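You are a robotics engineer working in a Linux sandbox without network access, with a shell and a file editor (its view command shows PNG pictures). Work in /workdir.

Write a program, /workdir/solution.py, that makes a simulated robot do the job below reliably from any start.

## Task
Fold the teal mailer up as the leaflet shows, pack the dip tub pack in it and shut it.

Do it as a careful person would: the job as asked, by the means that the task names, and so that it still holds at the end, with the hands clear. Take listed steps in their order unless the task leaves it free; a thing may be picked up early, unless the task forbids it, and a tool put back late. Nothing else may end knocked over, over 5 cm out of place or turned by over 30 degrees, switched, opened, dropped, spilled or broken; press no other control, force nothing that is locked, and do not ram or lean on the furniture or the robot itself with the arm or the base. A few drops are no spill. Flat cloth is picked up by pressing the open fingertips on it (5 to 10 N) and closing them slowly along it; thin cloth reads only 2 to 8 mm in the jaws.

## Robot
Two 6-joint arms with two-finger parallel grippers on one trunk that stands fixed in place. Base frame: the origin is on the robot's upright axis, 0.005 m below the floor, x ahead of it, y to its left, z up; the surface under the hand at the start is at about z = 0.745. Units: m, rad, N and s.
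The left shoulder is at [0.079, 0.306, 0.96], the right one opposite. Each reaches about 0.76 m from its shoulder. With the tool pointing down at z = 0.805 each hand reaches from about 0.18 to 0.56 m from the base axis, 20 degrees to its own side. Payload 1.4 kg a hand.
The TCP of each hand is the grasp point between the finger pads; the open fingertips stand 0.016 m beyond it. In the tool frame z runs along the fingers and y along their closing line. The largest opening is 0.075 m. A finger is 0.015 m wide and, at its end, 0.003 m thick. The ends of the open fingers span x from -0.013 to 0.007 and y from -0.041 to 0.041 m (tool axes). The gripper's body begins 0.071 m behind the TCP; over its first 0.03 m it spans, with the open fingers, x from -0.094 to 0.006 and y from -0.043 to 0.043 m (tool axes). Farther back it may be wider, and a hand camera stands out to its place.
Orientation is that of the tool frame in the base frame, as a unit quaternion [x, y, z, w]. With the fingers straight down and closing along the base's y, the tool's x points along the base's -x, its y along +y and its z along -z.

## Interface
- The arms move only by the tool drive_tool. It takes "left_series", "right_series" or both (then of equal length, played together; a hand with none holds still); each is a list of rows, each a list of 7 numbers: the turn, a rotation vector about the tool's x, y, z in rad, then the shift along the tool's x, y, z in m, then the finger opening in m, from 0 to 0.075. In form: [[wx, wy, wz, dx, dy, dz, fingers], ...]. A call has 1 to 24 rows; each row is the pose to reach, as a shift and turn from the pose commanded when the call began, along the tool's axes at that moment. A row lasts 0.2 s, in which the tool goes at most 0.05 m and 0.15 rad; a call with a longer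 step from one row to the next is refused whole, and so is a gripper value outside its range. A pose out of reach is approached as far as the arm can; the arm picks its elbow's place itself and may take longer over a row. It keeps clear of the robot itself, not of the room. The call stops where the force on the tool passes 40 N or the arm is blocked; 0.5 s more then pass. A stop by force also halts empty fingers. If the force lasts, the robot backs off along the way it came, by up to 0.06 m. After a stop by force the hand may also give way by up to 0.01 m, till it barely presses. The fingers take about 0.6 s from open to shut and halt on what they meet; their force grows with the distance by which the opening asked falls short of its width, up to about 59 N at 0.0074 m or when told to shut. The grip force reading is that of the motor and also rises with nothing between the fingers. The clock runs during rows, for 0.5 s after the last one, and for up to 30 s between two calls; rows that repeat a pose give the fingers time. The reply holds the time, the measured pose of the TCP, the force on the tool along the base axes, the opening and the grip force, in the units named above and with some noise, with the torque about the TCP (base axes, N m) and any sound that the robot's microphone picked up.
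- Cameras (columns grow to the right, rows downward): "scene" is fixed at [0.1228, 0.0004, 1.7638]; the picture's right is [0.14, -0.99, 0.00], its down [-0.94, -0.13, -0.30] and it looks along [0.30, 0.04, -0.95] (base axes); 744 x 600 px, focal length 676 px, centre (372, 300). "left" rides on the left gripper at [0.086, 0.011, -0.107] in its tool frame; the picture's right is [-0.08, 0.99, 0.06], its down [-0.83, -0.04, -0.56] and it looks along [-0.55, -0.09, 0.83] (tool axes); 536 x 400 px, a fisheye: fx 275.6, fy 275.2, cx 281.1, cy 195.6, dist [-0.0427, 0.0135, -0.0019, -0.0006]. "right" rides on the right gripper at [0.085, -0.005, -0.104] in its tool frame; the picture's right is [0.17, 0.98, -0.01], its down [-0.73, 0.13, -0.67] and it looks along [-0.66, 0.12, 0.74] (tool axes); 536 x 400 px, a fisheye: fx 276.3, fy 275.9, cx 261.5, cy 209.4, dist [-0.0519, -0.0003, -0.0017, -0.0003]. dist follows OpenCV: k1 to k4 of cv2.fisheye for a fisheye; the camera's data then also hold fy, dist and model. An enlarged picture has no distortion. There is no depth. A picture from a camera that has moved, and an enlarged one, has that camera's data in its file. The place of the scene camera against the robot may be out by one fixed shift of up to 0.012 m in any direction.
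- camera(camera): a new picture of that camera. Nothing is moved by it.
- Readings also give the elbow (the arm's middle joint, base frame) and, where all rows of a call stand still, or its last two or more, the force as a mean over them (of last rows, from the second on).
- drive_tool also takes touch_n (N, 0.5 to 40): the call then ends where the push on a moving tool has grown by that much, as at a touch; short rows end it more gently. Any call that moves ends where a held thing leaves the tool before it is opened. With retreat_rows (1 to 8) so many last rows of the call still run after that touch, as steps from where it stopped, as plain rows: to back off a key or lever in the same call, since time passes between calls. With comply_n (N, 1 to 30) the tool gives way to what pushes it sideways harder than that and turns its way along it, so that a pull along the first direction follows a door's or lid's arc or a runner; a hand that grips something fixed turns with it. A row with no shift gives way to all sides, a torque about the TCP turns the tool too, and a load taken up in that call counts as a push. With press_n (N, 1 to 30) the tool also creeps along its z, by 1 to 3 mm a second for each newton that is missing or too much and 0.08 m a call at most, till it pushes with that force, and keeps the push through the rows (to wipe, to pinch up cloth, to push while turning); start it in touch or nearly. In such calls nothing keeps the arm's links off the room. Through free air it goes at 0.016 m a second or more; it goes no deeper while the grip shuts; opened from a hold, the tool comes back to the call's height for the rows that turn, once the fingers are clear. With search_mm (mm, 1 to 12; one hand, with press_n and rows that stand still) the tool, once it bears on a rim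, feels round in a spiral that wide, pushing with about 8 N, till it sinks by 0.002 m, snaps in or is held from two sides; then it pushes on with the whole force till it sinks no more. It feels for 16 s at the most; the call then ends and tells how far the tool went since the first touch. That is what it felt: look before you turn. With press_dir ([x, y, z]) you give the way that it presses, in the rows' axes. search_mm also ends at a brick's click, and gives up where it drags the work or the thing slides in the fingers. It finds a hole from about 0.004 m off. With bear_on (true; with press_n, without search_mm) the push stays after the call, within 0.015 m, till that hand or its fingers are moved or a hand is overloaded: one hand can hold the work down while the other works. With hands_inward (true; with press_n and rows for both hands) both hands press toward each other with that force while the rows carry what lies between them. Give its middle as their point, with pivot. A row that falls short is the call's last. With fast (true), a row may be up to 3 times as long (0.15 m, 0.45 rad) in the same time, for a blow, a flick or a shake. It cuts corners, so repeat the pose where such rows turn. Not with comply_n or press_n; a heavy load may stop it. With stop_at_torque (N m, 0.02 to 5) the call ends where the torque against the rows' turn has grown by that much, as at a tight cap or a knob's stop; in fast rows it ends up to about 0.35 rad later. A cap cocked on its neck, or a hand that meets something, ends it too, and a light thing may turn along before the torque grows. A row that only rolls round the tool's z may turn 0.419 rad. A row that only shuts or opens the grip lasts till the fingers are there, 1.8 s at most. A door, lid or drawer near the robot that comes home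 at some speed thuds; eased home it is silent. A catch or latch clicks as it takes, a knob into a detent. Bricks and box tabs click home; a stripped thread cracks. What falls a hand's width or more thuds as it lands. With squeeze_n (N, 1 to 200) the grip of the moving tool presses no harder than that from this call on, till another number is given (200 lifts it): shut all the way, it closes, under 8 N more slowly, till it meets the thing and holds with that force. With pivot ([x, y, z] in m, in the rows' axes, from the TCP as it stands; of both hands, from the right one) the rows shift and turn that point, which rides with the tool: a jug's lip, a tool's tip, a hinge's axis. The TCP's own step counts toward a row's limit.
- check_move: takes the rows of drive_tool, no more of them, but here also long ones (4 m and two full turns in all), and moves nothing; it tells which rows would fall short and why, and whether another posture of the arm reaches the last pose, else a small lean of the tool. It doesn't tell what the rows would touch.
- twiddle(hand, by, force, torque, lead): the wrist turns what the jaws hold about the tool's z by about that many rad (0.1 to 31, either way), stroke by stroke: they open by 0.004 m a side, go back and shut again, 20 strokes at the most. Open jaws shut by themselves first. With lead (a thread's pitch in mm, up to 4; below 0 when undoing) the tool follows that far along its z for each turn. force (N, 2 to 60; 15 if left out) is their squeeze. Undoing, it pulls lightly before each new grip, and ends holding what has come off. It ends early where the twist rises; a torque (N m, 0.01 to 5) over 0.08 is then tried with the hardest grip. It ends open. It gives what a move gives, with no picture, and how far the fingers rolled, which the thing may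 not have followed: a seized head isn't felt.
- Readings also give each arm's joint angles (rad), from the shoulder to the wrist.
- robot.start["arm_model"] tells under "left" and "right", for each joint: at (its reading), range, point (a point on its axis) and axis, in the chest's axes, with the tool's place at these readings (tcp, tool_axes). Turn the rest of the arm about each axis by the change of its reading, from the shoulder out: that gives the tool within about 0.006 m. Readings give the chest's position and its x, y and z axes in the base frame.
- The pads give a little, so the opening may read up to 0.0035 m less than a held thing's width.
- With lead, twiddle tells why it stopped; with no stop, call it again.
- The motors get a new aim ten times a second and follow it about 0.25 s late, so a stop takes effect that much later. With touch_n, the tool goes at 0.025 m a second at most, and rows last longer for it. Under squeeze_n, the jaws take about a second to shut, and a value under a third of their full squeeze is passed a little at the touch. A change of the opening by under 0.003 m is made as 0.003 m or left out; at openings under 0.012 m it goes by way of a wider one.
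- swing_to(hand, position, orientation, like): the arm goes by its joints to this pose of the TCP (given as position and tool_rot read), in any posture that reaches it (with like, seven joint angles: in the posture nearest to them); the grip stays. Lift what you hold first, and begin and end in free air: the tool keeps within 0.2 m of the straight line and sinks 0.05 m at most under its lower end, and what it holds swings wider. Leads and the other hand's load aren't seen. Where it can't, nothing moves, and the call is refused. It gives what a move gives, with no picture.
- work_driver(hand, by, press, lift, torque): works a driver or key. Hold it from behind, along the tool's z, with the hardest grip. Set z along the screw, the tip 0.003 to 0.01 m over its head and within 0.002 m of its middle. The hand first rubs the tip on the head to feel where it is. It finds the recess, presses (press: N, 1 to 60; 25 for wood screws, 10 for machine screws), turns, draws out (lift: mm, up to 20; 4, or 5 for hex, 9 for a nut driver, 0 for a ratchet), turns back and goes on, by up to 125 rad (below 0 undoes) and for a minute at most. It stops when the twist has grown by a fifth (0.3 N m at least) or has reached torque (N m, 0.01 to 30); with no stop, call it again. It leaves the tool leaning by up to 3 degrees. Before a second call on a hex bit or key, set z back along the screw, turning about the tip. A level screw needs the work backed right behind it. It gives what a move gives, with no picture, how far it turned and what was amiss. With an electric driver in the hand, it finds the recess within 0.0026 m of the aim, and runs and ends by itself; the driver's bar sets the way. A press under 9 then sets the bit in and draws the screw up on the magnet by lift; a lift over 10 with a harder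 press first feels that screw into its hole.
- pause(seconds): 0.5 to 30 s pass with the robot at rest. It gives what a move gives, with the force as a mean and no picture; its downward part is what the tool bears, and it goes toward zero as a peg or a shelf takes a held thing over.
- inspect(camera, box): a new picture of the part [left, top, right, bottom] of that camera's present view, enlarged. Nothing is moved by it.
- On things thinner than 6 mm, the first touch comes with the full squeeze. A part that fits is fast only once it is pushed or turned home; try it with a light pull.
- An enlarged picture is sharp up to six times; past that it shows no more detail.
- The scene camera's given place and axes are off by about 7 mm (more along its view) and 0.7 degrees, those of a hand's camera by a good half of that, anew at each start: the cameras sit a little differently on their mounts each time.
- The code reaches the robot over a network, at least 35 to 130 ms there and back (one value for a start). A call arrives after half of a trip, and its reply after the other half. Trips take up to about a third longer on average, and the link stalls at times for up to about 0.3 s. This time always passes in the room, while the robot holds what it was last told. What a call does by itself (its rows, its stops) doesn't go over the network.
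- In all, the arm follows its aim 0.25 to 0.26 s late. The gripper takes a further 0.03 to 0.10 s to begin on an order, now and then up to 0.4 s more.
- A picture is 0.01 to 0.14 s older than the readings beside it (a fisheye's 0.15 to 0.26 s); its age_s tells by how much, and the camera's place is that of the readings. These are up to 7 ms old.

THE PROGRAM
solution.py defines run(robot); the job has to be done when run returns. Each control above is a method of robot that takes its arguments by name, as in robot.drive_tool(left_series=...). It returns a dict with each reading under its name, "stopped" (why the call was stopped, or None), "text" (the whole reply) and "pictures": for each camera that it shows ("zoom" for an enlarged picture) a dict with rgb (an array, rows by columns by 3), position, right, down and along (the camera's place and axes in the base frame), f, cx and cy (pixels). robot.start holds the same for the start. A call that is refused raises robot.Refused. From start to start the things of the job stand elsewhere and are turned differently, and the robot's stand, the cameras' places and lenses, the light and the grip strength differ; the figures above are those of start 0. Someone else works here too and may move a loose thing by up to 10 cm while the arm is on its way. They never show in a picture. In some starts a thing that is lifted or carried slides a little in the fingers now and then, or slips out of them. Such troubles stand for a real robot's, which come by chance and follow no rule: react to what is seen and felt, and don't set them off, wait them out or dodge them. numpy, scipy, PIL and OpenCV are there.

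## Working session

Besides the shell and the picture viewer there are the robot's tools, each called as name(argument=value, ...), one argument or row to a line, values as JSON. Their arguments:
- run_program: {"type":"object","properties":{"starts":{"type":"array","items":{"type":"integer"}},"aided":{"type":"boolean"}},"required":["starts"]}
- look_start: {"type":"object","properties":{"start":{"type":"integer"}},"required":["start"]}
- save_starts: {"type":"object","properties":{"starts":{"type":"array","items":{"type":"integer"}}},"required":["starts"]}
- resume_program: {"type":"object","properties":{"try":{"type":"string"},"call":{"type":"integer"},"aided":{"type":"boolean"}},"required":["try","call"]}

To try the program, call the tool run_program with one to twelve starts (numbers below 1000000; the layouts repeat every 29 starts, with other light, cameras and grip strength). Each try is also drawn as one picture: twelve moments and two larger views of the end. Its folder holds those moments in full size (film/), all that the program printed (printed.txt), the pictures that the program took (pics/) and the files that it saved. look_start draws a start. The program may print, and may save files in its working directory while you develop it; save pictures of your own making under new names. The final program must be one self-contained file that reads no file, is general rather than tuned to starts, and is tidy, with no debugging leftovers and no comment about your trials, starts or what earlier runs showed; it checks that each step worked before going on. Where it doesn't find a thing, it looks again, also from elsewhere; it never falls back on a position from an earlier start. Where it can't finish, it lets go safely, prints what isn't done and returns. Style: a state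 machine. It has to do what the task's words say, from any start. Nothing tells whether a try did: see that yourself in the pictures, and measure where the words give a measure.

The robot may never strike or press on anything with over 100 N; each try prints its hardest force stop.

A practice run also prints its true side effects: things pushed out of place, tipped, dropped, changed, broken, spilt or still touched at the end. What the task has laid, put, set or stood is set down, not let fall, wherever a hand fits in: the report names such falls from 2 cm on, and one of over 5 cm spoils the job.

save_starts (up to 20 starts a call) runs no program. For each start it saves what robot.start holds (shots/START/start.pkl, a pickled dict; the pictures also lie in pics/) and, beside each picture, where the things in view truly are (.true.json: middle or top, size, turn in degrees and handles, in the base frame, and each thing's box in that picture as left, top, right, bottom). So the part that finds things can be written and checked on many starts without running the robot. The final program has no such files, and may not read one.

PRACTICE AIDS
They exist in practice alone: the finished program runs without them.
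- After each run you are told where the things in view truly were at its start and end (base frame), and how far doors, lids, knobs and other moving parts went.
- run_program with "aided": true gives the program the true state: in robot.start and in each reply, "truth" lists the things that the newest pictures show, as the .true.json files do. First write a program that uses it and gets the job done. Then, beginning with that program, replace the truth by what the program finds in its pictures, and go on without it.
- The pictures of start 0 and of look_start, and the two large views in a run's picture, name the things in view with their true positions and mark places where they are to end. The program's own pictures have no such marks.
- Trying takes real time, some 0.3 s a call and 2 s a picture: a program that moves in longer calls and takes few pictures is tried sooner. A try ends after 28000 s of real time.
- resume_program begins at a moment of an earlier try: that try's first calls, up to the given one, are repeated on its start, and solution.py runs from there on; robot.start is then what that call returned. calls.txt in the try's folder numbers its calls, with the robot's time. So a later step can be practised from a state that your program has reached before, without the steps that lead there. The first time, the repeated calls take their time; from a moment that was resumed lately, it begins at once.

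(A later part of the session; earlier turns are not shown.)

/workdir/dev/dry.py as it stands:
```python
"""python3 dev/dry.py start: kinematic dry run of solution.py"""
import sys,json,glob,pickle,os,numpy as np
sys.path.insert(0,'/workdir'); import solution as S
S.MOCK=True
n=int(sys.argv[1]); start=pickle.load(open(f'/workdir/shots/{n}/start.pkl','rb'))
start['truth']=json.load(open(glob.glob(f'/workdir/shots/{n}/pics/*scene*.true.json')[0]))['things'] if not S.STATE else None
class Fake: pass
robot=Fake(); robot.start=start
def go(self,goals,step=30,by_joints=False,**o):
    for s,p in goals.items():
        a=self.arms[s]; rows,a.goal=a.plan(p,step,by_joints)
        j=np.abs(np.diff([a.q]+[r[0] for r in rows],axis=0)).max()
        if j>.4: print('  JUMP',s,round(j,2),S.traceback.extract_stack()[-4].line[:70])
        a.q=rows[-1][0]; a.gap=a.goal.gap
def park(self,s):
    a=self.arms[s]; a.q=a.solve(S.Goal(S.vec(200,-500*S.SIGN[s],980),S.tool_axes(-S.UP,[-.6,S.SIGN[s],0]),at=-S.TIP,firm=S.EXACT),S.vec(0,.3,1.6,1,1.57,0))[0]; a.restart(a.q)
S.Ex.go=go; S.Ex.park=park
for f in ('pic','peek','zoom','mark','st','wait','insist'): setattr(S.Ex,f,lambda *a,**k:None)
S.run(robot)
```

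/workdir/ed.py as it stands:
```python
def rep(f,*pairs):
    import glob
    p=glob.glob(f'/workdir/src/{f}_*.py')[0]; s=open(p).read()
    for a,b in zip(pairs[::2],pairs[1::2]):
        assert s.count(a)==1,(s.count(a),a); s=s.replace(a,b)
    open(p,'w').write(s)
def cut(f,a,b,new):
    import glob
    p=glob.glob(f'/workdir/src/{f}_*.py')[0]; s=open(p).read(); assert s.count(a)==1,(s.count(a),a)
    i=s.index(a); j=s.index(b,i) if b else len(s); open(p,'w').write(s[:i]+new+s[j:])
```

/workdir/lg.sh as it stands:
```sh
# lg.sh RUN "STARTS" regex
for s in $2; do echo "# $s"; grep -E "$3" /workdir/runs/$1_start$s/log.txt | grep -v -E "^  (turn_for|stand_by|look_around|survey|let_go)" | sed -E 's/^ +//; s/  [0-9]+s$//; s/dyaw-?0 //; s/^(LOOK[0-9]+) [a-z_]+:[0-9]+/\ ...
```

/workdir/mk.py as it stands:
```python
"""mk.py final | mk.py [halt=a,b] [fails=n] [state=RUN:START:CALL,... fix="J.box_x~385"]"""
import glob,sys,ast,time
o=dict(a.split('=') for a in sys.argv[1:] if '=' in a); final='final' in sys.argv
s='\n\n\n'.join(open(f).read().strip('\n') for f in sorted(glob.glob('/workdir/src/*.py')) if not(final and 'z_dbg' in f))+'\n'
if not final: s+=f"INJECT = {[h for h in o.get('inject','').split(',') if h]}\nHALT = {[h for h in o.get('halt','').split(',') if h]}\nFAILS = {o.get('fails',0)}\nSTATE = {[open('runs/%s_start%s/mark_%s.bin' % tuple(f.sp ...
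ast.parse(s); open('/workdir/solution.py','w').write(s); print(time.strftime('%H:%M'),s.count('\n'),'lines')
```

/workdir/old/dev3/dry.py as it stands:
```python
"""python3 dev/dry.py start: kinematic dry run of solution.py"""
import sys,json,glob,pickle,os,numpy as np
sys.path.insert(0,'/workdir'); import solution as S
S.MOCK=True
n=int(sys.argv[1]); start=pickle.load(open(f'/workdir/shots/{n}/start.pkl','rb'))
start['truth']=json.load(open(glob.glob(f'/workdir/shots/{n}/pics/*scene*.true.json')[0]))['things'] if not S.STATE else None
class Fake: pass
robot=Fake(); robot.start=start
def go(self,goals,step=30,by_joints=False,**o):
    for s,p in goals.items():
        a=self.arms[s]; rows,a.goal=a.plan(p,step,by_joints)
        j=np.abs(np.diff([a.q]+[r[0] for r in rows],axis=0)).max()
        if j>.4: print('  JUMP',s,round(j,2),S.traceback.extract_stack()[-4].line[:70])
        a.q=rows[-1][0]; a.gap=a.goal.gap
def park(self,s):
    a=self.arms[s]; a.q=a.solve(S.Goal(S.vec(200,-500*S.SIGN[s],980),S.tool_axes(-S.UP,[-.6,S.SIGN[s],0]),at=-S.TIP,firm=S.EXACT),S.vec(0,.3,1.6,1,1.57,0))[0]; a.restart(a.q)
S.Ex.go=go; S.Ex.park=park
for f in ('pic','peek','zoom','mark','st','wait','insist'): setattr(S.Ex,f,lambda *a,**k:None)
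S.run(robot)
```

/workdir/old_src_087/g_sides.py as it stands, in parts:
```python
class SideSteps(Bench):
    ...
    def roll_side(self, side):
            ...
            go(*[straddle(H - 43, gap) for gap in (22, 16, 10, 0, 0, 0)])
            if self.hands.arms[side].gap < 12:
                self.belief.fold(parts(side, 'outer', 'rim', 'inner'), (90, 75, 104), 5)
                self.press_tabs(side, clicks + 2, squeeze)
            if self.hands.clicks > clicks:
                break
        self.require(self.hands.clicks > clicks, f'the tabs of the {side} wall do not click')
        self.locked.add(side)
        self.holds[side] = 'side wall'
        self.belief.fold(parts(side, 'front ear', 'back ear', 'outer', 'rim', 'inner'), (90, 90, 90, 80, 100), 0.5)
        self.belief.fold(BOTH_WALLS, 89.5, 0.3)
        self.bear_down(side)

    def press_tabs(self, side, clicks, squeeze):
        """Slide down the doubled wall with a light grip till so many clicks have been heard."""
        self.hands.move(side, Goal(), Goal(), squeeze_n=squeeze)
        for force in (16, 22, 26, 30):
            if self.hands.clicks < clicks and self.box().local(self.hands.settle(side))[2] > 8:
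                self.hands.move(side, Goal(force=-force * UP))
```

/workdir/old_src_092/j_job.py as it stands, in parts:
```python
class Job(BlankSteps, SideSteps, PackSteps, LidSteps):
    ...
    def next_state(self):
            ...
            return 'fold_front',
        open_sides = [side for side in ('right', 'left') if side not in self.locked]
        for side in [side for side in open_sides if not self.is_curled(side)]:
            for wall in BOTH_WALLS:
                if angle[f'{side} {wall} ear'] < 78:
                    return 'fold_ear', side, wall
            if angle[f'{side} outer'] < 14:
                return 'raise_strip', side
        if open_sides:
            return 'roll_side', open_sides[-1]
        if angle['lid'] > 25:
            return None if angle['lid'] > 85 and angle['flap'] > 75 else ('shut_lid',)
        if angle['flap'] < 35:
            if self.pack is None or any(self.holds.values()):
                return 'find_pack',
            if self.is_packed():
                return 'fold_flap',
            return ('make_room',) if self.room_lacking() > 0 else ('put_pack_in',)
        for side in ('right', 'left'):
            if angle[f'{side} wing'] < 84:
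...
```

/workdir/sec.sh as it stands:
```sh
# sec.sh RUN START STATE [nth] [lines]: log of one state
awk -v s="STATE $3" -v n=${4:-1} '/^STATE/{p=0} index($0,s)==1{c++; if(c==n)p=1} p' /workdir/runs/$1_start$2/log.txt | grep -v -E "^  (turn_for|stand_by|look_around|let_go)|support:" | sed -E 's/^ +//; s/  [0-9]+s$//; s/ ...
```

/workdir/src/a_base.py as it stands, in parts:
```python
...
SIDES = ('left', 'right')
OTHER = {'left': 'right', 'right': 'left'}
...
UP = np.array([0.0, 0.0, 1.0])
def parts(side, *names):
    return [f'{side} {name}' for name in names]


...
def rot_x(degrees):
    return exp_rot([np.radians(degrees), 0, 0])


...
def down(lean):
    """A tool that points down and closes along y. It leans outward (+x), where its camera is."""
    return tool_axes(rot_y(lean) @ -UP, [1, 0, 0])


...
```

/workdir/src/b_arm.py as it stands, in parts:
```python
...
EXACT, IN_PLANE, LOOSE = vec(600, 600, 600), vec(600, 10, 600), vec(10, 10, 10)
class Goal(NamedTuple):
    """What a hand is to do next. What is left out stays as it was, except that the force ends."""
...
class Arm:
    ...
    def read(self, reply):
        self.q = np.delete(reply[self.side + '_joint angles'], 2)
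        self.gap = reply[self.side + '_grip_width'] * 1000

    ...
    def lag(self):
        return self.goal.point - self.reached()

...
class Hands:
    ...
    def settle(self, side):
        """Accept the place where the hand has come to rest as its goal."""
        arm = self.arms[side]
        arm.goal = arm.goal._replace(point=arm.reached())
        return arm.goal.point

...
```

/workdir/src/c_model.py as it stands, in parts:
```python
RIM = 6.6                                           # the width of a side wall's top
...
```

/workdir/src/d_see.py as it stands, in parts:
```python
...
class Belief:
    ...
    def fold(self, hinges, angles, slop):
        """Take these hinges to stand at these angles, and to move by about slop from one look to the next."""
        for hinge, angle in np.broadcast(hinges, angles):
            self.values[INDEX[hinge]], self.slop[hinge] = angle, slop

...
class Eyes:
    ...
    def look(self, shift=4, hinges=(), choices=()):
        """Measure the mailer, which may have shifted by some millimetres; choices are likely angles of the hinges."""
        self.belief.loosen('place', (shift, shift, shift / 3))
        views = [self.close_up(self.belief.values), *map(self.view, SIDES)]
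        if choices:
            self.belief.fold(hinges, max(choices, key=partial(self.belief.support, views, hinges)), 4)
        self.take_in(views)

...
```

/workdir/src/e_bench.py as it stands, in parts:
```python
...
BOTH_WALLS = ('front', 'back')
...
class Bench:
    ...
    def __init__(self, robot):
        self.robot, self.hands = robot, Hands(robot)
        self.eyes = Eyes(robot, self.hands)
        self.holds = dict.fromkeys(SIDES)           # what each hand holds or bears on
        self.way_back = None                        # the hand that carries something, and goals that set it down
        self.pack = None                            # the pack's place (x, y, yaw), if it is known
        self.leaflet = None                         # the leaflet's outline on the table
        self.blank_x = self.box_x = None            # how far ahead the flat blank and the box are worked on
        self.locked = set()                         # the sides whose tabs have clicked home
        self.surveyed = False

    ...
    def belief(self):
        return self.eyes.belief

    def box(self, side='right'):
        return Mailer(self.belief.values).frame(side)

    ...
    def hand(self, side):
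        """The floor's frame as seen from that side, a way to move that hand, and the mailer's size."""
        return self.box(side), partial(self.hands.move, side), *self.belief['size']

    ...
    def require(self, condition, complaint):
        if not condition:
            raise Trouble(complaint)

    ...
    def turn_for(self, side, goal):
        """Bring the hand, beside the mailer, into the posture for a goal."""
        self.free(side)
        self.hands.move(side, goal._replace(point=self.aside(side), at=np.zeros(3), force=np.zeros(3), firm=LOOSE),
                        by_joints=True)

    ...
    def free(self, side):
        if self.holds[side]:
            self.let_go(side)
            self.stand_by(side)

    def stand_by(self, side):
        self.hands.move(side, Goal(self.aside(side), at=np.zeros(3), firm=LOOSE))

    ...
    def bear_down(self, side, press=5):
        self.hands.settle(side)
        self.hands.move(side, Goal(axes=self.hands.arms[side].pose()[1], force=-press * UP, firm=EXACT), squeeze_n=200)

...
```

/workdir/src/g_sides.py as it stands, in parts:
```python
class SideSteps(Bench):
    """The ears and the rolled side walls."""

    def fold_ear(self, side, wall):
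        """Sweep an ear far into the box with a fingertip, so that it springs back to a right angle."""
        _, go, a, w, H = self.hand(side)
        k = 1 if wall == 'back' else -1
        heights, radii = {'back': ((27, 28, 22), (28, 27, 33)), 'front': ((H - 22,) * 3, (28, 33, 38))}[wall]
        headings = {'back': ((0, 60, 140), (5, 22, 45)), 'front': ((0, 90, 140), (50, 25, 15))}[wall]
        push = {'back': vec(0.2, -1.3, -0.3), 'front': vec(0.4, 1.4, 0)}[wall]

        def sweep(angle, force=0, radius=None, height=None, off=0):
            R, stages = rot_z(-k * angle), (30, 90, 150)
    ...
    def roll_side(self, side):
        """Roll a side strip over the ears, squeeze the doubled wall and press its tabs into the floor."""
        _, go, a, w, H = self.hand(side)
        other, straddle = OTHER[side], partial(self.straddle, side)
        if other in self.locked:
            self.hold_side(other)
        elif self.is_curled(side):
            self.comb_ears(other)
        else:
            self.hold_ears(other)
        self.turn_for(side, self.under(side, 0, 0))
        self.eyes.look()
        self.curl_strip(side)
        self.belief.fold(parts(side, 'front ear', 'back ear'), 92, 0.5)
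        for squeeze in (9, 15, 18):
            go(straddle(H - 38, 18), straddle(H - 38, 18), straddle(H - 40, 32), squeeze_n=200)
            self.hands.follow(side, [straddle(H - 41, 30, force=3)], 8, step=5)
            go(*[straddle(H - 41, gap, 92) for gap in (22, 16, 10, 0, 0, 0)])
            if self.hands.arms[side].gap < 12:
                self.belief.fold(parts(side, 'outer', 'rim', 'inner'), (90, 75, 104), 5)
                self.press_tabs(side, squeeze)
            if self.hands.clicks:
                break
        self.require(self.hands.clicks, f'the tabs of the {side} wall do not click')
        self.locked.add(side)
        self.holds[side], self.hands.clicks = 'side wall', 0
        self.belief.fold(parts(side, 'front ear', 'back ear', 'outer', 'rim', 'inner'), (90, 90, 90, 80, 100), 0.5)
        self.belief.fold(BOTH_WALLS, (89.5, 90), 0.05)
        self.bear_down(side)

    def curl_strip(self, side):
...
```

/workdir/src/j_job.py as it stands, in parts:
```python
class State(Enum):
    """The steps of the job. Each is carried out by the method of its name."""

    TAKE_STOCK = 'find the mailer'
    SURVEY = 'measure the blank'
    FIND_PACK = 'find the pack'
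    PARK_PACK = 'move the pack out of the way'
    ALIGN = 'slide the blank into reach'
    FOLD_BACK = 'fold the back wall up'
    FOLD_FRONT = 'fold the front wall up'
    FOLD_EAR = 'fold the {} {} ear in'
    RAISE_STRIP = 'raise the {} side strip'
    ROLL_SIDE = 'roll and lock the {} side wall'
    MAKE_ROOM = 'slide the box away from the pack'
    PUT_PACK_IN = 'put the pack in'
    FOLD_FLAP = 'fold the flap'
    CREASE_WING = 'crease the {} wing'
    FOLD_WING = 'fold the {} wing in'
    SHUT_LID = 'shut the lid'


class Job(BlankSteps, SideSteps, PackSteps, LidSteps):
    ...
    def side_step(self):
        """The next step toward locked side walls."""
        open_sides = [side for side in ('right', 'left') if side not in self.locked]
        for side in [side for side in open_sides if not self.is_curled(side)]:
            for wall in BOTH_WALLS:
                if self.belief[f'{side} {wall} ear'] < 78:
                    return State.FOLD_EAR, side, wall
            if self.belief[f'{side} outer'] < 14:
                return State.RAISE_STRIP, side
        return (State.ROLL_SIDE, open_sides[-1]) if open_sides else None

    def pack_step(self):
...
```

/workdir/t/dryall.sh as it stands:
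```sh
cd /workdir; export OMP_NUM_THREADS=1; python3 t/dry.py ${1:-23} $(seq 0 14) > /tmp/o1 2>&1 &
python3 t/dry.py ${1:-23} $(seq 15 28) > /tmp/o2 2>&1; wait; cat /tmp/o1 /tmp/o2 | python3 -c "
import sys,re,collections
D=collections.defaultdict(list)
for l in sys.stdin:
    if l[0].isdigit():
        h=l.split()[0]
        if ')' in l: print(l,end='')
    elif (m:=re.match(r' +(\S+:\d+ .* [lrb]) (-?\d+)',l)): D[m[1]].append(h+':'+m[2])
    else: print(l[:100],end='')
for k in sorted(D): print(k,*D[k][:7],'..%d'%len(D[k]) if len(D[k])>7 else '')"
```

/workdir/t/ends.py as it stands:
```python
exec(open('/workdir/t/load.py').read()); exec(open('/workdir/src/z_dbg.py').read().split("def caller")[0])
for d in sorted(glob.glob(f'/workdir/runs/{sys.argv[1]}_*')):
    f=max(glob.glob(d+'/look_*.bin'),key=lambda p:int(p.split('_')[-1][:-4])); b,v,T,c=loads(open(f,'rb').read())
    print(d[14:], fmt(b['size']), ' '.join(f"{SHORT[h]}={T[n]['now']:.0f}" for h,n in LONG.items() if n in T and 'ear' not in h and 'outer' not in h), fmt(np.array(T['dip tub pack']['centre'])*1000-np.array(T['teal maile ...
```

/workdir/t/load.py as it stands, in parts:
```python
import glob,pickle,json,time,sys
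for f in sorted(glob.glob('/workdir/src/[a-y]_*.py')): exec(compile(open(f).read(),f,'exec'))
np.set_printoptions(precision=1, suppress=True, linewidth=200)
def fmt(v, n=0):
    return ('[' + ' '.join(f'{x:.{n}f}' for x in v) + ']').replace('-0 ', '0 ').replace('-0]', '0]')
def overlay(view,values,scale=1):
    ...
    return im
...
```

```bash
cd /workdir && cp -r src old_src_097 && python3 - <<'E'
from ed import *
rep('g','''        other, straddle = OTHER[side], partial(self.straddle, side)
        if other in self.locked:''','''        other, straddle, strip = OTHER[side], partial(self.straddle, side), parts(side, 'outer', 'rim', 'inner')
        if other in self.locked:''',
'''                self.belief.fold(parts(side, 'outer', 'rim', 'inner'), (90, 75, 104), 5)
''','''                self.belief.fold(strip, (90, 75, 104), 5)
''',
'''        self.require(self.hands.clicks, f'the tabs of the {side} wall do not click')
        self.locked.add(side)
        self.holds[side], self.hands.clicks = 'side wall', 0
        self.belief.fold(parts(side, 'front ear', 'back ear', 'outer', 'rim', 'inner'), (90, 90, 90, 80, 100), 0.5)
        self.belief.fold(BOTH_WALLS, (89.5, 90), 0.05)
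        self.bear_down(side)
''','''        self.holds[side] = 'side wall'
        if self.hands.clicks:
            self.bear_down(side)
        else:                                       # a click can go unheard, but only a locked wall stays upright
            self.free(side)
            self.eyes.look(4, strip, (self.LOCKED_STRIP, self.SPRUNG_STRIP))
            self.require(self.belief[f'{side} outer'] > 84, f'the tabs of the {side} wall do not hold')
        self.locked.add(side)
        self.hands.clicks = 0
        self.belief.fold([*parts(side, 'front ear', 'back ear'), *strip], (90, 90, *self.LOCKED_STRIP), 0.5)
        self.belief.fold(BOTH_WALLS, (89.5, 90), 0.05)
''',
'''    """The ears and the rolled side walls."""
''','''    """The ears and the rolled side walls."""

    LOCKED_STRIP, SPRUNG_STRIP = (90, 80, 100), (52, 35, 75)    # the angles of outer wall, rim and inner wall
''')
s=open('src/g_sides.py').read().rstrip('\n')
s+='''

    def press_home(self, side):
        """Press on a locked side wall from above, so that its tabs sit all the way in their slots."""
        def on_rim(z, force=0):
            return self.box(side)([a - RIM, -20, z], rot_x(10) @ down(0), 0, -force * UP, firm=EXACT)

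        _, go, a, w, H = self.hand(side)
        self.free(OTHER[side])
        self.turn_for(side, on_rim(H))
        go(on_rim(H + 25))
        self.eyes.look()
        go(on_rim(H + 8), on_rim(H + 2, 1), step=4)
        self.hands.settle(side)
        for force in (8, 26):
            go(Goal(force=-force * UP))
            self.require(self.hands.arms[side].lag()[2] < 9, f'the fingers slip off the {side} wall')
        go(Goal(), on_rim(H + 40))
        self.stand_by(side)
        self.belief.fold(parts(side, 'rim', 'inner'), 90, 0.5)
        self.pressed.add(side)
'''
open('src/g_sides.py','w').write(s)
rep('e','''        self.locked = set()                         # the sides whose tabs have clicked home
''','''        self.locked, self.pressed = set(), set()    # the sides whose tabs have caught, and been pressed home
''')
rep('j','''    MAKE_ROOM =''','''    PRESS_HOME = 'press the {} side wall home'
    MAKE_ROOM =''',
'''        return (State.ROLL_SIDE, open_sides[-1]) if open_sides else None
''','''        if open_sides:
            return State.ROLL_SIDE, open_sides[-1]
        return next(((State.PRESS_HOME, side) for side in SIDES if side not in self.pressed), None)
''')
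E
cat runs/100_start236/printed.txt | head -40; ls runs | tail -5
```

```text
touch -0.4 89.6 79.3 99.8 0 [93.9 -20.2 59.0][-1 0 3]
F4 -0.4 89.6 79.3 99.8 0 [94.4 -20.8 58.6][0 -2 7]
F8 -0.4 89.6 79.3 99.8 0 [94.0 -21.2 58.4][0 -2 10]
F12 -0.4 89.5 82.7 96.5 0 [94.1 -21.2 57.5][0 -2 14]
F16 -0.4 89.6 86.0 94.3 0 [93.6 -21.2 57.3][1 -4 13]
F20 -0.4 89.5 90.5 90.0 0 [94.0 -21.5 56.3][-2 -2 19]
F24 -0.4 89.5 90.5 89.9 0 [93.7 -21.7 56.2][1 -2 18]
F28 -0.4 89.5 90.5 89.9 0 [94.3 -22.3 55.7][1 -2 22]
F4 -0.4 89.5 90.5 89.9 0 [93.3 -20.0 58.6][1 -1 0]
off -0.4 89.5 89.3 90.0 0 [92.6 -17.4 97.5][0 0 -2]
touch -0.4 89.6 79.5 99.7 0 [92.6 -20.4 58.9][0 0 4]
F4 -0.4 89.6 79.5 99.7 0 [92.8 -21.8 58.2][-2 -2 4]
F8 -0.4 89.6 79.5 99.7 0 [93.8 -21.3 57.9][0 -1 4]
F12 -0.4 89.7 79.5 99.7 0 [93.3 -21.2 57.9][0 1 6]
F16 -0.4 89.7 79.5 99.7 0 [93.3 -21.1 57.9][1 0 10]
F20 -0.4 89.6 86.5 94.0 0 [93.8 -21.1 56.5][-1 0 14]
F24 -0.4 89.6 89.1 91.4 0 [92.4 -23.8 55.6][1 -1 16]
F28 -0.4 89.6 90.3 90.1 0 [94.1 -23.0 54.9][0 0 20]
F4 -0.4 89.5 90.0 90.1 0 [94.3 -20.6 57.6][0 0 -1]
off -0.4 89.5 89.2 90.1 0 [93.3 -17.5 97.0][-1 1 0]
pinch -0.4 90.0 89.5 90.1 0 [97.1 1.5 24.4][3 2 3]
free -0.4 89.5 88.2 90.1 0 [260.5 -30.2 129.2][-1 1 -3]
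HALT done
097_start35
097_start37
098_start236
099_start236
100_start236
```

```bash
cd /workdir && python3 - <<'E'
from ed import *
rep('g','for force in (8, 26):','for force in (10, 28):','lag()[2] < 9, f\'the fingers slip','lag()[2] < 10, f\'the fingers slip',
'''        self.pressed.add(side)
''','''        self.pressed.add(side)
        self.pack = None                            # it was last seen long ago
''')
E
cat t/dry.py | head -90
```

```text
"""kinematic dry run: dry.py start..."""
exec(open('/workdir/t/load.py').read())
import traceback
class Fake: Refused=KeyError
def caller(): return next(f'{f.name}:{f.lineno}' for f in traceback.extract_stack()[-2::-1] if f.name not in ('go','move','<lambda>','plan','<dictcomp>','say','turn_for','stand_by','free','let_go'))
def say(kind,side,value,text=''):
    k=(caller(),kind,side[0])
    if value>SAID.get(k,(-1e9,))[0]: SAID[k]=(value,text)
def go(self,goals,step=30,by_joints=False,**o):
    paths={}
    for s,p in goals.items():
        a=self.arms[s]; qs=[a.q]
        for g in p:
            try: rows,a.goal=a.plan([g],step,by_joints)
            except Trouble as e:
                g2=Goal(*[old if new is None else new for old,new in zip(a.goal,g._replace(firm=LOOSE) if g.axes is not None and g.firm is None else g)]); q,u=a.solve(g2,None if by_joints else a.q)
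                say('UNMET',s,u,fmt(q,1)); a.goal=g2._replace(axes=a.pose(q)[1]); rows=[(q-a.offset,g2.gap,g2.force)]
            a.row=rows[-1]; a.q=rows[-1][0]; qs+=[r[0] for r in rows]
            if g.axes is not None:
                d=np.degrees(log_rot(g.axes.T@a.goal.axes))
                if np.linalg.norm(d)>DEV and not by_joints: say('dev',s,np.linalg.norm(d),fmt(d))
        j=np.abs(np.diff(qs,axis=0)).max()
        if j>.45: say('jump',s,j*100)
        if os.environ.get('SHOW') and any(f.name==os.environ['SHOW'] for f in traceback.extract_stack()): print(caller(),s[0],fmt(qs[-1],2))
        a.gap=a.goal.gap+2*(a.goal.gap==0 and (J.holds[s] not in (None,'ears','floor') or caller().startswith('pinch:'))); paths[s]=qs
    for i in range(0,max(map(len,paths.values()))+1,2):
        v=View.__new__(View); v.name='scene'; v.arms=self.arms; v.postures={s:(paths[s][min(i,len(paths[s])-1)] if s in paths else a.q,a.gap) for s,a in self.arms.items()}
        L,R=np.split(View.balls(v,J.belief.values),2); d=(np.linalg.norm(L[:,None,:3]-R[:,:3],axis=2)-L[:,3:]-R[:,3]).min()
        if d<5: say('ARMS','both',-d)
        for s,B in (('left',L),('right',R)):
            d=min([-cv2.pointPolygonTest(lf,tuple(b[:2]),True)-b[3]+max(0,b[2]-780)*.3 for b in B])
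            if d<15 and s in paths: say('LEAFLET',s,-d)
        if 'right' in paths and not any(f.name in ('take_pack','put_pack_in','park_pack') for f in traceback.extract_stack()) and not(J.surveyed and J.pack is not None and J.locked=={'left','right'} and J.is_packed()):
            tip,Rr=self.arms['right'].pose(self.arms['right'].true(v.postures['right'][0])); g=self.arms['right'].gap/2
            P=np.array([vec(0,k*(g+3),0)*(1-t)+t*vec(x,k*(g+18),-60) for t in np.linspace(0,1,7) for k in (1,-1) for x in (6,-44,-94)]+list(HULL)+[(88,k*20,-124) for k in (1,-1)]+[(108,0,-124)])
            P=np.abs(J.place(*W.pack).local(tip+P@Rr.T))-(68,24,38); d=np.where(P.max(1)>0,np.linalg.norm(np.maximum(P,0),axis=1),P.max(1)).min()
            if d<15: say('PACK','right',-d)
        if HIT:
            M=Mailer(J.belief.values); P=[(k,c.mean(0)+t*(p-c.mean(0))) for k,c in enumerate(M.corners) for p in M.points[EDGE_PANEL==k][::3] for t in (.2,.6)]
            pts=np.vstack([M.points,[p for _,p in P]]); pan=np.r_[EDGE_PANEL,[k for k,_ in P]]
            for s,B in (('left',L),('right',R)):
                if s not in paths: continue
                for name,b in (('fin',B[[3,4,8,9]]-(0,0,0,6)),('body',B[10:])):
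                    D=(np.linalg.norm(b[:,None,:3]-pts,axis=2)-b[:,3:]).min(0)
                    if D.min()<HIT: say(name+' '+PANELS[pan[D.argmin()]],s,-D.min())
Hands.clicks=property(lambda s:2,lambda s,v:None); Hands.go=go; Hands.wait=lambda s,t:None
def park(self,s):
    a=self.arms[s]; a.q=a.solve(Goal(vec(200,-500*SIGN[s],980),tool_axes(-UP,[-.6,SIGN[s],0]),at=-TIP,firm=EXACT),vec(0,.3,1.6,1,1.57,0))[0]; a.restart(a.q,a.gap)
Hands.park=park; Bench.require=lambda *a:None
for f in ('find','calibrate'): setattr(Eyes,f,lambda *a:True)
def look0(e,shift=0,hinges=(),choices=()):
    if choices: e.belief.fold(hinges,choices[0],4)
Eyes.look=look0
Eyes.pack=lambda s,v: W.pack.copy()
old=PackSteps.set_pack_down
def spd(self,goal):
    old(self,goal); y=goal.axes[:,1]; W.pack=vec(*goal.point[:2],np.degrees(np.arctan2(y[1],y[0]))+90)
PackSteps.set_pack_down=spd
DEV=float(sys.argv[1]); import os; HIT=float(os.environ.get('HIT',0)); NOISE=int(os.environ.get('NOISE',0))
for n in map(int,sys.argv[2:]):
    s=pickle.load(open(f'shots/{n}/start.pkl','rb')); T={t['name']:t for f in sorted(glob.glob(f'shots/{n}/pics/*.true.json')) for t in json.load(open(f))['things']}
    r=Fake(); r.start=s; r.camera=lambda camera:s; J=Job(r); e=J.eyes; W=Fake(); SAID={}
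    e.overview=e.view('scene'); e.belief.search(e.overview); e.take_in([e.overview]); lf=e.leaflet(); e.leaflet=lambda:lf; e.view=lambda *a:e.overview
    m=T['teal mailer']; J.belief.values[4:6]+=np.array(m['centre'][:2])*1000-J.where()[:2]-(5,0); J.belief.values[3]=m['centre'][2]*1000-4
    for a in J.hands.arms.values(): a.table=J.belief.values[3]
    if NOISE:
        rng=np.random.default_rng(n+100*NOISE)
        for a in J.hands.arms.values():
            for k in (' joints',' base'): J.belief.values[INDEX[a.side+k]]+=rng.normal(0,1,6)*SPREADS[a.side+k]
            a.recalibrate(J.belief[a.side+' joints'],J.belief[a.side+' base'],a.table)
        def jiggle(*a): look0(*a); J.belief.values[4:7]+=rng.normal(0,1,3)*((8,8,4) if J.belief['lift'][1]>20 else (2,2,.7))
        Eyes.look=jiggle
    t=T['dip tub pack']; W.pack=vec(t['centre'][0]*1000-5,t['centre'][1]*1000,t['yaw']); head=f"{n} {fmt(J.where())} pack{fmt(W.pack)}"
    while (st:=J.next_step()) and J.tries[st]<2:
        J.tries[st]+=1; nth=J.tries[st]; st=(st[0].name.lower(),*st[1:]); getattr(J,st[0])(*st[1:])
        if st[0]=='shut_lid': J.belief.fold(('lid','flap'),(91,88) if nth>1 else (54,50),4)
        if st[0]=='align': J.belief.put(J.place(J.blank_x,70,-92),1,1)
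        if st[0]=='park_pack': head+='>'+fmt(W.pack)
    print(head,f'x{J.blank_x:.0f}/{J.box_x:.0f}',st or '')
    for k,(v,text) in SAID.items(): print('   ',*k,f'{v:.0f}',text)
```

```bash
cd /workdir && python3 mk.py fails=8 && sh t/dryall.sh | cut -c1-170
```

```text
08:36 2073 lines
fold_ear:29 PACK r 0:-13 2:-11 3:-13 4:-12 5:-13 6:-15 7:-14 ..23
fold_ear:30 PACK r 0:-14 2:-15 4:-14 5:-14 11:-14 13:-14 14:-13 ..13
fold_flap:24 ARMS b 1:4 22:-0 23:6 25:3 
fold_flap:24 dev l 1:24 23:23 25:26 27:24 
fold_flap:26 ARMS b 1:4 22:-0 23:6 25:3 
fold_flap:27 dev l 19:23 
park_pack:78 jump r 3:131 8:46 
sight_pack:42 dev r 20:24 
```

run_program(
  starts=[236,32,56,61,66,85],
  aided=true,
)

```text
start 236: the program ran to its end; ended at 1032 s after 775 calls; force stops 0; side effects: none; picture: runs/101_start236/film.png
truly, at the start (base frame, m): teal mailer middle [0.312, 0.12, 0.734], turned -111.0 degrees; dip tub pack middle [0.367, -0.157, 0.753], turned 137.0 degrees; teal mailer inside top [0.317, 0.118, 0.735], turned -111.0 degrees; teal mailer left outer wall middle [0.358, 0.24, 0.734], turned to -0.0 degrees (shut 90.0, open 0.0); teal mailer left wall top middle [0.369, 0.269, 0.734], turned to 0.0 degrees (shut 90.0, open 0.0); teal mailer left back ear middle [0.435, 0.204, 0.734], turned to 0.0 degrees (shut 90.0, open 0.0); teal mailer left inner wall middle [0.38, 0.297, 0.734], turned to 0.0 degrees (shut 90.0, open 0.0); teal mailer left front ear middle [0.277, 0.265, 0.734], turned to -0.0 degrees (shut 90.0, open 0.0); teal mailer back wall middle [0.393, 0.089, 0.734], turned to -0.0 degrees (shut 90.0, open 0.0); teal mailer left lid wing middle [0.512, 0.161, 0.734], turned to 0.0 degrees (shut 90.0, open 0.0); teal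 mailer front wall middle [0.232, 0.15, 0.734], turned to 0.0 degrees (shut 90.0, open 0.0); teal mailer lid middle [0.472, 0.059, 0.734], turned to -0.0 degrees (shut 90.0, open 0.0); mailer leaflet middle [0.679, 0.26, 0.865], turned -86.0 degrees; teal mailer right outer wall middle [0.267, 0.0, 0.734], turned to -0.0 degrees (shut 90.0, open 0.0); teal mailer right back ear middle [0.348, -0.025, 0.734], turned to 0.0 degrees (shut 90.0, open 0.0); teal mailer tuck flap middle [0.548, 0.03, 0.734], turned to -0.0 degrees (shut 90.0, open 0.0)
truly, at the end (base frame, m): teal mailer middle [0.38, -0.009, 0.734], turned -90.0 degrees; teal mailer inside top [0.384, -0.009, 0.735], turned -90.0 degrees
truly, parts that move: teal mailer left outer wall turns from 90 (shut) to 0 (open) degrees: -0 at the start, -0.4 to 90.7 on the way, 89.5 at the end; teal mailer left wall top turns from 90 (shut) to 0 (open) degrees: 0 at the start, 0 to 99.1 on the way, 93.4 at the end; teal mailer left back ear turns from 90 (shut) to 0 (open) degrees: 0 at the start, -0.4 to 166 on the way, 89.5 at the end; teal mailer left inner wall turns from 90 (shut) to 0 (open) degrees: 0 at the start, 0 to 112.4 on the way, 85.8 at the end; teal mailer left front ear turns from 90 (shut) to 0 (open) degrees: -0 at the start, -0 to 166 on the way, 89.5 at the end; teal mailer back wall turns from 90 (shut) to 0 (open) degrees: -0 at the start, -0 to 136 on the way, 91.4 at the end; teal mailer left lid wing turns from 90 (shut) to 0 (open) degrees: 0 at the start, 0 to 158.5 on the way, 94.3 at the end; teal mailer front wall turns from 90 (shut) to 0 (open) degrees: 0 at the start, -1.5 to 109.5 on the way, 89 at the end
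The mailer is folded, packed and shut.

start 32: the program ran to its end; ended at 1110 s after 859 calls; force stops 0; side effects: none; picture: runs/101_start32/film.png
truly, at the start (base frame, m): teal mailer middle [0.477, 0.074, 0.737], turned -62.0 degrees; dip tub pack middle [0.674, -0.263, 0.756], turned -84.0 degrees; teal mailer inside top [0.481, 0.076, 0.739], turned -62.0 degrees; teal mailer left front ear middle [0.342, 0.14, 0.737], turned to -0.0 degrees (shut 90.0, open 0.0); teal mailer left outer wall middle [0.414, 0.192, 0.737], turned to -0.0 degrees (shut 90.0, open 0.0); teal mailer left wall top middle [0.397, 0.223, 0.737], turned to 0.0 degrees (shut 90.0, open 0.0); teal mailer front wall middle [0.399, 0.032, 0.737], turned to 0.0 degrees (shut 90.0, open 0.0); teal mailer left inner wall middle [0.38, 0.254, 0.737], turned to 0.0 degrees (shut 90.0, open 0.0); teal mailer left back ear middle [0.496, 0.224, 0.737], turned to 0.0 degrees (shut 90.0, open 0.0); teal mailer back wall middle [0.556, 0.117, 0.737], turned to -0.0 degrees (shut 90.0, open 0.0); teal mailer right front ear middle [0.458, -0.075, 0.737], turned to -0.0 degrees (shut 90.0, open 0.0); teal mailer right outer wall middle [0.541, -0.043, 0.737], turned to -0.0 degrees (shut 90.0, open 0.0); teal mailer left lid wing middle [0.58, 0.259, 0.737], turned to 0.0 degrees (shut 90.0, open 0.0); teal mailer right wall top middle [0.558, -0.074, 0.737], turned to 0.0 degrees (shut 90.0, open 0.0); teal mailer lid middle [0.633, 0.159, 0.737], turned to -0.0 degrees (shut 90.0, open 0.0); teal mailer right back ear middle [0.613, 0.009, 0.737], turned to 0.0 degrees (shut 90.0, open 0.0)
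truly, at the end (base frame, m): teal mailer middle [0.39, -0.008, 0.737], turned -91.0 degrees; teal mailer inside top [0.395, -0.008, 0.739], turned -91.0 degrees
truly, parts that move: teal mailer left front ear turns from 90 (shut) to 0 (open) degrees: -0 at the start, -0 to 164.1 on the way, 89.6 at the end; teal mailer left outer wall turns from 90 (shut) to 0 (open) degrees: -0 at the start, -0.6 to 90.6 on the way, 89.6 at the end; teal mailer left wall top turns from 90 (shut) to 0 (open) degrees: 0 at the start, 0 to 98.9 on the way, 87.8 at the end; teal mailer front wall turns from 90 (shut) to 0 (open) degrees: 0 at the start, -5.7 to 108.9 on the way, 89.2 at the end; teal mailer left inner wall turns from 90 (shut) to 0 (open) degrees: 0 at the start, 0 to 111.4 on the way, 91.6 at the end; teal mailer left back ear turns from 90 (shut) to 0 (open) degrees: 0 at the start, -0.1 to 151.6 on the way, 89.5 at the end; teal mailer back wall turns from 90 (shut) to 0 (open) degrees: -0 at the start, -0 to 134.9 on the way, 91.2 at the end; teal mailer right front ear turns from 90 (shut) to 0 (open) degrees: -0 at the start, -0 to 164.7 on the way, 89.6 at the end
park_pack: the pack has been moved
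The mailer is folded, packed and shut.

start 56: the program ran to its end; ended at 1044 s after 779 calls; force stops 0; side effects: none; picture: runs/101_start56/film.png
truly, at the start (base frame, m): teal mailer middle [0.402, 0.172, 0.743], turned -79.0 degrees; dip tub pack middle [0.427, -0.145, 0.762], turned -92.0 degrees; teal mailer inside top [0.406, 0.173, 0.745], turned -79.0 degrees; teal mailer left front ear middle [0.306, 0.277, 0.743], turned to -0.0 degrees (shut 90.0, open 0.0); teal mailer front wall middle [0.327, 0.158, 0.743], turned to -0.0 degrees (shut 90.0, open 0.0); teal mailer left outer wall middle [0.378, 0.299, 0.743], turned to 0.0 degrees (shut 90.0, open 0.0); teal mailer left wall top middle [0.373, 0.329, 0.743], turned to 0.0 degrees (shut 90.0, open 0.0); teal mailer left inner wall middle [0.367, 0.358, 0.743], turned to 0.0 degrees (shut 90.0, open 0.0); teal mailer left back ear middle [0.454, 0.305, 0.743], turned to 0.0 degrees (shut 90.0, open 0.0); teal mailer back wall middle [0.478, 0.186, 0.743], turned to -0.0 degrees (shut 90.0, open 0.0); teal mailer right front ear middle [0.35, 0.039, 0.743], turned to -0.0 degrees (shut 90.0, open 0.0); teal mailer right outer wall middle [0.426, 0.045, 0.743], turned to -0.0 degrees (shut 90.0, open 0.0); teal mailer left lid wing middle [0.531, 0.309, 0.743], turned to 0.0 degrees (shut 90.0, open 0.0); teal mailer lid middle [0.552, 0.2, 0.743], turned to -0.0 degrees (shut 90.0, open 0.0); teal mailer right back ear middle [0.499, 0.067, 0.743], turned to 0.0 degrees (shut 90.0, open 0.0); teal mailer right wall top middle [0.432, 0.015, 0.743], turned to 0.0 degrees (shut 90.0, open 0.0)
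truly, at the end (base frame, m): teal mailer middle [0.389, 0.005, 0.743], turned -89.0 degrees
truly, parts that move: teal mailer left front ear turns from 90 (shut) to 0 (open) degrees: -0 at the start, -0 to 166.8 on the way, 89.4 at the end; teal mailer front wall turns from 90 (shut) to 0 (open) degrees: -0 at the start, -0.1 to 108.8 on the way, 89 at the end; teal mailer left outer wall turns from 90 (shut) to 0 (open) degrees: 0 at the start, -0.1 to 90.6 on the way, 89.5 at the end; teal mailer left wall top turns from 90 (shut) to 0 (open) degrees: 0 at the start, 0 to 99.4 on the way, 88.8 at the end; teal mailer left inner wall turns from 90 (shut) to 0 (open) degrees: 0 at the start, 0 to 102.9 on the way, 90.4 at the end; teal mailer left back ear turns from 90 (shut) to 0 (open) degrees: 0 at the start, 0 to 157.2 on the way, 89.4 at the end; teal mailer back wall turns from 90 (shut) to 0 (open) degrees: -0 at the start, -0 to 131.9 on the way, 91.4 at the end; teal mailer right front ear turns from 90 (shut) to 0 (open) degrees: -0 at the start, -0 to 164.8 on the way, 89.4 at the end
The mailer is folded, packed and shut.

start 61: the program ran to its end; ended at 1083 s after 816 calls; force stops 0; side effects: none; picture: runs/101_start61/film.png
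truly, at the start (base frame, m): teal mailer middle [0.477, 0.074, 0.737], turned -62.0 degrees; dip tub pack middle [0.674, -0.263, 0.756], turned -84.0 degrees; teal mailer inside top [0.481, 0.076, 0.739], turned -62.0 degrees; teal mailer left inner wall middle [0.38, 0.254, 0.737], turned to 0.0 degrees (shut 90.0, open 0.0); teal mailer left wall top middle [0.397, 0.223, 0.737], turned to 0.0 degrees (shut 90.0, open 0.0); teal mailer left outer wall middle [0.414, 0.192, 0.737], turned to -0.0 degrees (shut 90.0, open 0.0); teal mailer left front ear middle [0.342, 0.14, 0.737], turned to -0.0 degrees (shut 90.0, open 0.0); teal mailer left back ear middle [0.496, 0.224, 0.737], turned to 0.0 degrees (shut 90.0, open 0.0); teal mailer left lid wing middle [0.58, 0.259, 0.737], turned to 0.0 degrees (shut 90.0, open 0.0)
truly, at the end (base frame, m): teal mailer middle [0.381, 0.002, 0.737], turned -89.0 degrees; teal mailer inside top [0.386, 0.002, 0.739], turned -89.0 degrees
truly, parts that move: teal mailer left inner wall turns from 90 (shut) to 0 (open) degrees: 0 at the start, 0 to 112 on the way, 85.7 at the end; teal mailer left wall top turns from 90 (shut) to 0 (open) degrees: 0 at the start, 0 to 99.2 on the way, 93.7 at the end; teal mailer left outer wall turns from 90 (shut) to 0 (open) degrees: -0 at the start, -0.8 to 90.5 on the way, 89.6 at the end; teal mailer left front ear turns from 90 (shut) to 0 (open) degrees: -0 at the start, -0 to 161.6 on the way, 89.5 at the end; teal mailer left back ear turns from 90 (shut) to 0 (open) degrees: 0 at the start, -0.1 to 161.5 on the way, 89.5 at the end; teal mailer left lid wing turns from 90 (shut) to 0 (open) degrees: 0 at the start, -1.4 to 159.1 on the way, 95 at the end; teal mailer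 right front ear turns from 90 (shut) to 0 (open) degrees: -0 at the start, -0 to 163.9 on the way, 89.5 at the end; teal mailer front wall turns from 90 (shut) to 0 (open) degrees: 0 at the start, -5 to 109.1 on the way, 89.2 at the end
The mailer is folded, packed and shut.

start 66: the program ran to its end; ended at 1029 s after 813 calls; force stops 0; side effects: none; picture: runs/101_start66/film.png
truly, at the start (base frame, m): teal mailer middle [0.461, 0.311, 0.751], turned -121.0 degrees; dip tub pack middle [0.664, -0.042, 0.77], turned 66.0 degrees; teal mailer inside top [0.464, 0.31, 0.753], turned -121.0 degrees; teal mailer right front ear middle [0.337, 0.25, 0.751], turned to -0.0 degrees (shut 90.0, open 0.0); teal mailer front wall middle [0.395, 0.351, 0.751], turned to -0.0 degrees (shut 90.0, open 0.0); teal mailer right outer wall middle [0.397, 0.204, 0.751], turned to -0.0 degrees (shut 90.0, open 0.0); teal mailer right wall top middle [0.382, 0.178, 0.751], turned to 0.0 degrees (shut 90.0, open 0.0); teal mailer right inner wall middle [0.367, 0.153, 0.751], turned to 0.0 degrees (shut 90.0, open 0.0); teal mailer left front ear middle [0.456, 0.45, 0.751], turned to -0.0 degrees (shut 90.0, open 0.0); teal mailer right back ear middle [0.467, 0.173, 0.751], turned to 0.0 degrees (shut 90.0, open 0.0); teal mailer back wall middle [0.527, 0.272, 0.751], turned to -0.0 degrees (shut 90.0, open 0.0); teal mailer left outer wall middle [0.525, 0.419, 0.751], turned to -0.0 degrees (shut 90.0, open 0.0); teal mailer left wall top middle [0.541, 0.445, 0.751], turned to 0.0 degrees (shut 90.0, open 0.0); teal mailer left back ear middle [0.586, 0.373, 0.751], turned to 0.0 degrees (shut 90.0, open 0.0); teal mailer left inner wall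 middle [0.556, 0.47, 0.751], turned to 0.0 degrees (shut 90.0, open 0.0); teal mailer right lid wing middle [0.538, 0.143, 0.751], turned to 0.0 degrees (shut 90.0, open 0.0)
truly, at the end (base frame, m): teal mailer middle [0.4, -0.005, 0.751], turned -89.0 degrees; teal mailer inside top [0.403, -0.005, 0.753], turned -89.0 degrees
truly, parts that move: teal mailer right front ear turns from 90 (shut) to 0 (open) degrees: -0 at the start, -0 to 164.9 on the way, 89.4 at the end; teal mailer front wall turns from 90 (shut) to 0 (open) degrees: -0 at the start, -0.1 to 109.1 on the way, 89 at the end; teal mailer right outer wall turns from 90 (shut) to 0 (open) degrees: -0 at the start, -0 to 90.5 on the way, 89.5 at the end; teal mailer right wall top turns from 90 (shut) to 0 (open) degrees: 0 at the start, -0.1 to 99.4 on the way, 91.4 at the end; teal mailer right inner wall turns from 90 (shut) to 0 (open) degrees: 0 at the start, -0.2 to 109.6 on the way, 87.8 at the end; teal mailer left front ear turns from 90 (shut) to 0 (open) degrees: -0 at the start, -0 to 166.5 on the way, 89.4 at the end; teal mailer right back ear turns from 90 (shut) to 0 (open) degrees: 0 at the start, -0.1 to 163.3 on the way, 89.4 at the end; teal mailer back wall turns from 90 (shut) to 0 (open) degrees: -0 at the start, -0 to 131.5 on the way, 91.4 at the end
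put_pack_in: the pack has been moved
The mailer is folded, packed and shut.

start 85: the program ran to its end; ended at 1020 s after 773 calls; force stops 0; side effects: none; picture: runs/101_start85/film.png
truly, at the start (base frame, m): teal mailer middle [0.402, 0.172, 0.743], turned -79.0 degrees; dip tub pack middle [0.427, -0.145, 0.762], turned -92.0 degrees; teal mailer inside top [0.406, 0.173, 0.745], turned -79.0 degrees; teal mailer front wall middle [0.327, 0.158, 0.743], turned to -0.0 degrees (shut 90.0, open 0.0); teal mailer left front ear middle [0.306, 0.277, 0.743], turned to -0.0 degrees (shut 90.0, open 0.0); teal mailer left outer wall middle [0.378, 0.299, 0.743], turned to 0.0 degrees (shut 90.0, open 0.0); teal mailer left wall top middle [0.373, 0.329, 0.743], turned to 0.0 degrees (shut 90.0, open 0.0); teal mailer back wall middle [0.478, 0.186, 0.743], turned to -0.0 degrees (shut 90.0, open 0.0); teal mailer left back ear middle [0.454, 0.305, 0.743], turned to 0.0 degrees (shut 90.0, open 0.0); teal mailer left inner wall middle [0.367, 0.358, 0.743], turned to 0.0 degrees (shut 90.0, open 0.0); teal mailer right front ear middle [0.35, 0.039, 0.743], turned to -0.0 degrees (shut 90.0, open 0.0); teal mailer right outer wall middle [0.426, 0.045, 0.743], turned to -0.0 degrees (shut 90.0, open 0.0); teal mailer right wall top middle [0.432, 0.015, 0.743], turned to 0.0 degrees (shut 90.0, open 0.0); teal mailer right back ear middle [0.499, 0.067, 0.743], turned to 0.0 degrees (shut 90.0, open 0.0); teal mailer lid middle [0.552, 0.2, 0.743], turned to -0.0 degrees (shut 90.0, open 0.0); teal mailer left lid wing middle [0.531, 0.309, 0.743], turned to 0.0 degrees (shut 90.0, open 0.0)
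truly, at the end (base frame, m): teal mailer middle [0.395, 0.002, 0.743], turned -89.0 degrees
truly, parts that move: teal mailer front wall turns from 90 (shut) to 0 (open) degrees: -0 at the start, -0.6 to 108.9 on the way, 89 at the end; teal mailer left front ear turns from 90 (shut) to 0 (open) degrees: -0 at the start, -0 to 166.6 on the way, 89.4 at the end; teal mailer left outer wall turns from 90 (shut) to 0 (open) degrees: 0 at the start, -0.1 to 90.7 on the way, 89.5 at the end; teal mailer left wall top turns from 90 (shut) to 0 (open) degrees: 0 at the start, 0 to 98.9 on the way, 89.3 at the end; teal mailer back wall turns from 90 (shut) to 0 (open) degrees: -0 at the start, -0 to 132.4 on the way, 91.4 at the end; teal mailer left back ear turns from 90 (shut) to 0 (open) degrees: 0 at the start, 0 to 159.9 on the way, 89.4 at the end; teal mailer left inner wall turns from 90 (shut) to 0 (open) degrees: 0 at the start, 0 to 112.4 on the way, 89.9 at the end; teal mailer right front ear turns from 90 (shut) to 0 (open) degrees: -0 at the start, -0 to 165.2 on the way, 89.4 at the end
The mailer is folded, packed and shut.
```

```bash
cd /workdir; python3 t/ends.py 101; for s in 236 61; do sh sec.sh 101 $s press_home_left 1 14 | cut -c1-130; done; sh lg.sh 101 "236 32 56 61 66 85" 'FAILED|HEARD|STOP' | cut -c1-100 | head -60
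```

```text
101_start236 [100 58 55] F=89 B=91 lid=91 flap=89 Lt=93 Li=86 Lw=94 Rt=89 Ri=90 Rw=94 [0 -1 22]
101_start32 [100 57 64] F=89 B=91 lid=91 flap=88 Lt=88 Li=92 Lw=92 Rt=93 Ri=86 Rw=96 [1 2 22]
101_start56 [102 50 53] F=89 B=91 lid=91 flap=88 Lt=89 Li=90 Lw=93 Rt=89 Ri=90 Rw=94 [0 -2 22]
101_start61 [100 56 64] F=89 B=91 lid=91 flap=88 Lt=94 Li=86 Lw=95 Rt=89 Ri=90 Rw=93 [5 2 22]
101_start66 [97 50 53] F=89 B=91 lid=91 flap=88 Lt=89 Li=90 Lw=91 Rt=91 Ri=88 Rw=96 [2 -2 22]
101_start85 [101 49 53] F=89 B=91 lid=91 flap=88 Lt=89 Li=90 Lw=93 Rt=90 Ri=89 Rw=95 [0 2 22]
STATE press_home_left call 435 t=594 real=1204
94 l[92 -22 82] e[-1 -2 2] F[0 0 -2] 
LOOK34 ok 338/385 [440 -1 -89] d[-5 3 -1] F:89/90 B:90/90
96 l[92 -22 59] e[-1 -2 2] F[0 1 -2] 
99 l[91 -23 59] e[-1 -1 0] F[0 0 -11] Li=99 
99 l[94 -25 53] e[1 -3 -5] F[0 0 -29] Lt=95 Li=86 
01 l[91 -19 98] e[-3 1 3] F[0 0 -1] 
STATE press_home_left call 478 t=662 real=1321
94 l[91 -24 90] e[-2 -4 0] F[1 1 -3] 
LOOK38 ok 259/318 [457 -3 -90] d[7 -4 0] F:89/90 B:90/89
96 l[93 -22 68] e[-1 -1 1] F[0 1 -3] 
99 l[92 -23 67] e[-1 -1 -1] F[0 0 -10] 
99 l[92 -25 64] e[-1 -3 -4] F[0 -1 -26] Lt=95 Li=86 
01 l[92 -19 105] e[-1 1 1] F[0 0 0] 
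# 236
HEARD click, click
HEARD click, click
STOP stopped in row 4 (left hand): the held thing left the tool; the comman
# 32
FAILED park_pack
HEARD click, click
HEARD click, click
STOP stopped in row 6 (right hand): the held thing left the tool; the comma
# 56
HEARD click, click
HEARD click, click
# 61
HEARD click, click
HEARD click, click
STOP stopped in row 6 (right hand): the held thing left the tool; the comma
STOP stopped in row 6 (left hand): the held thing left the tool; the comman
STOP stopped in row 4 (left hand): the held thing left the tool; the comman
# 66
HEARD click, click
HEARD click, click
FAILED put_pack_in
# 85
HEARD click, click
HEARD click, click
```

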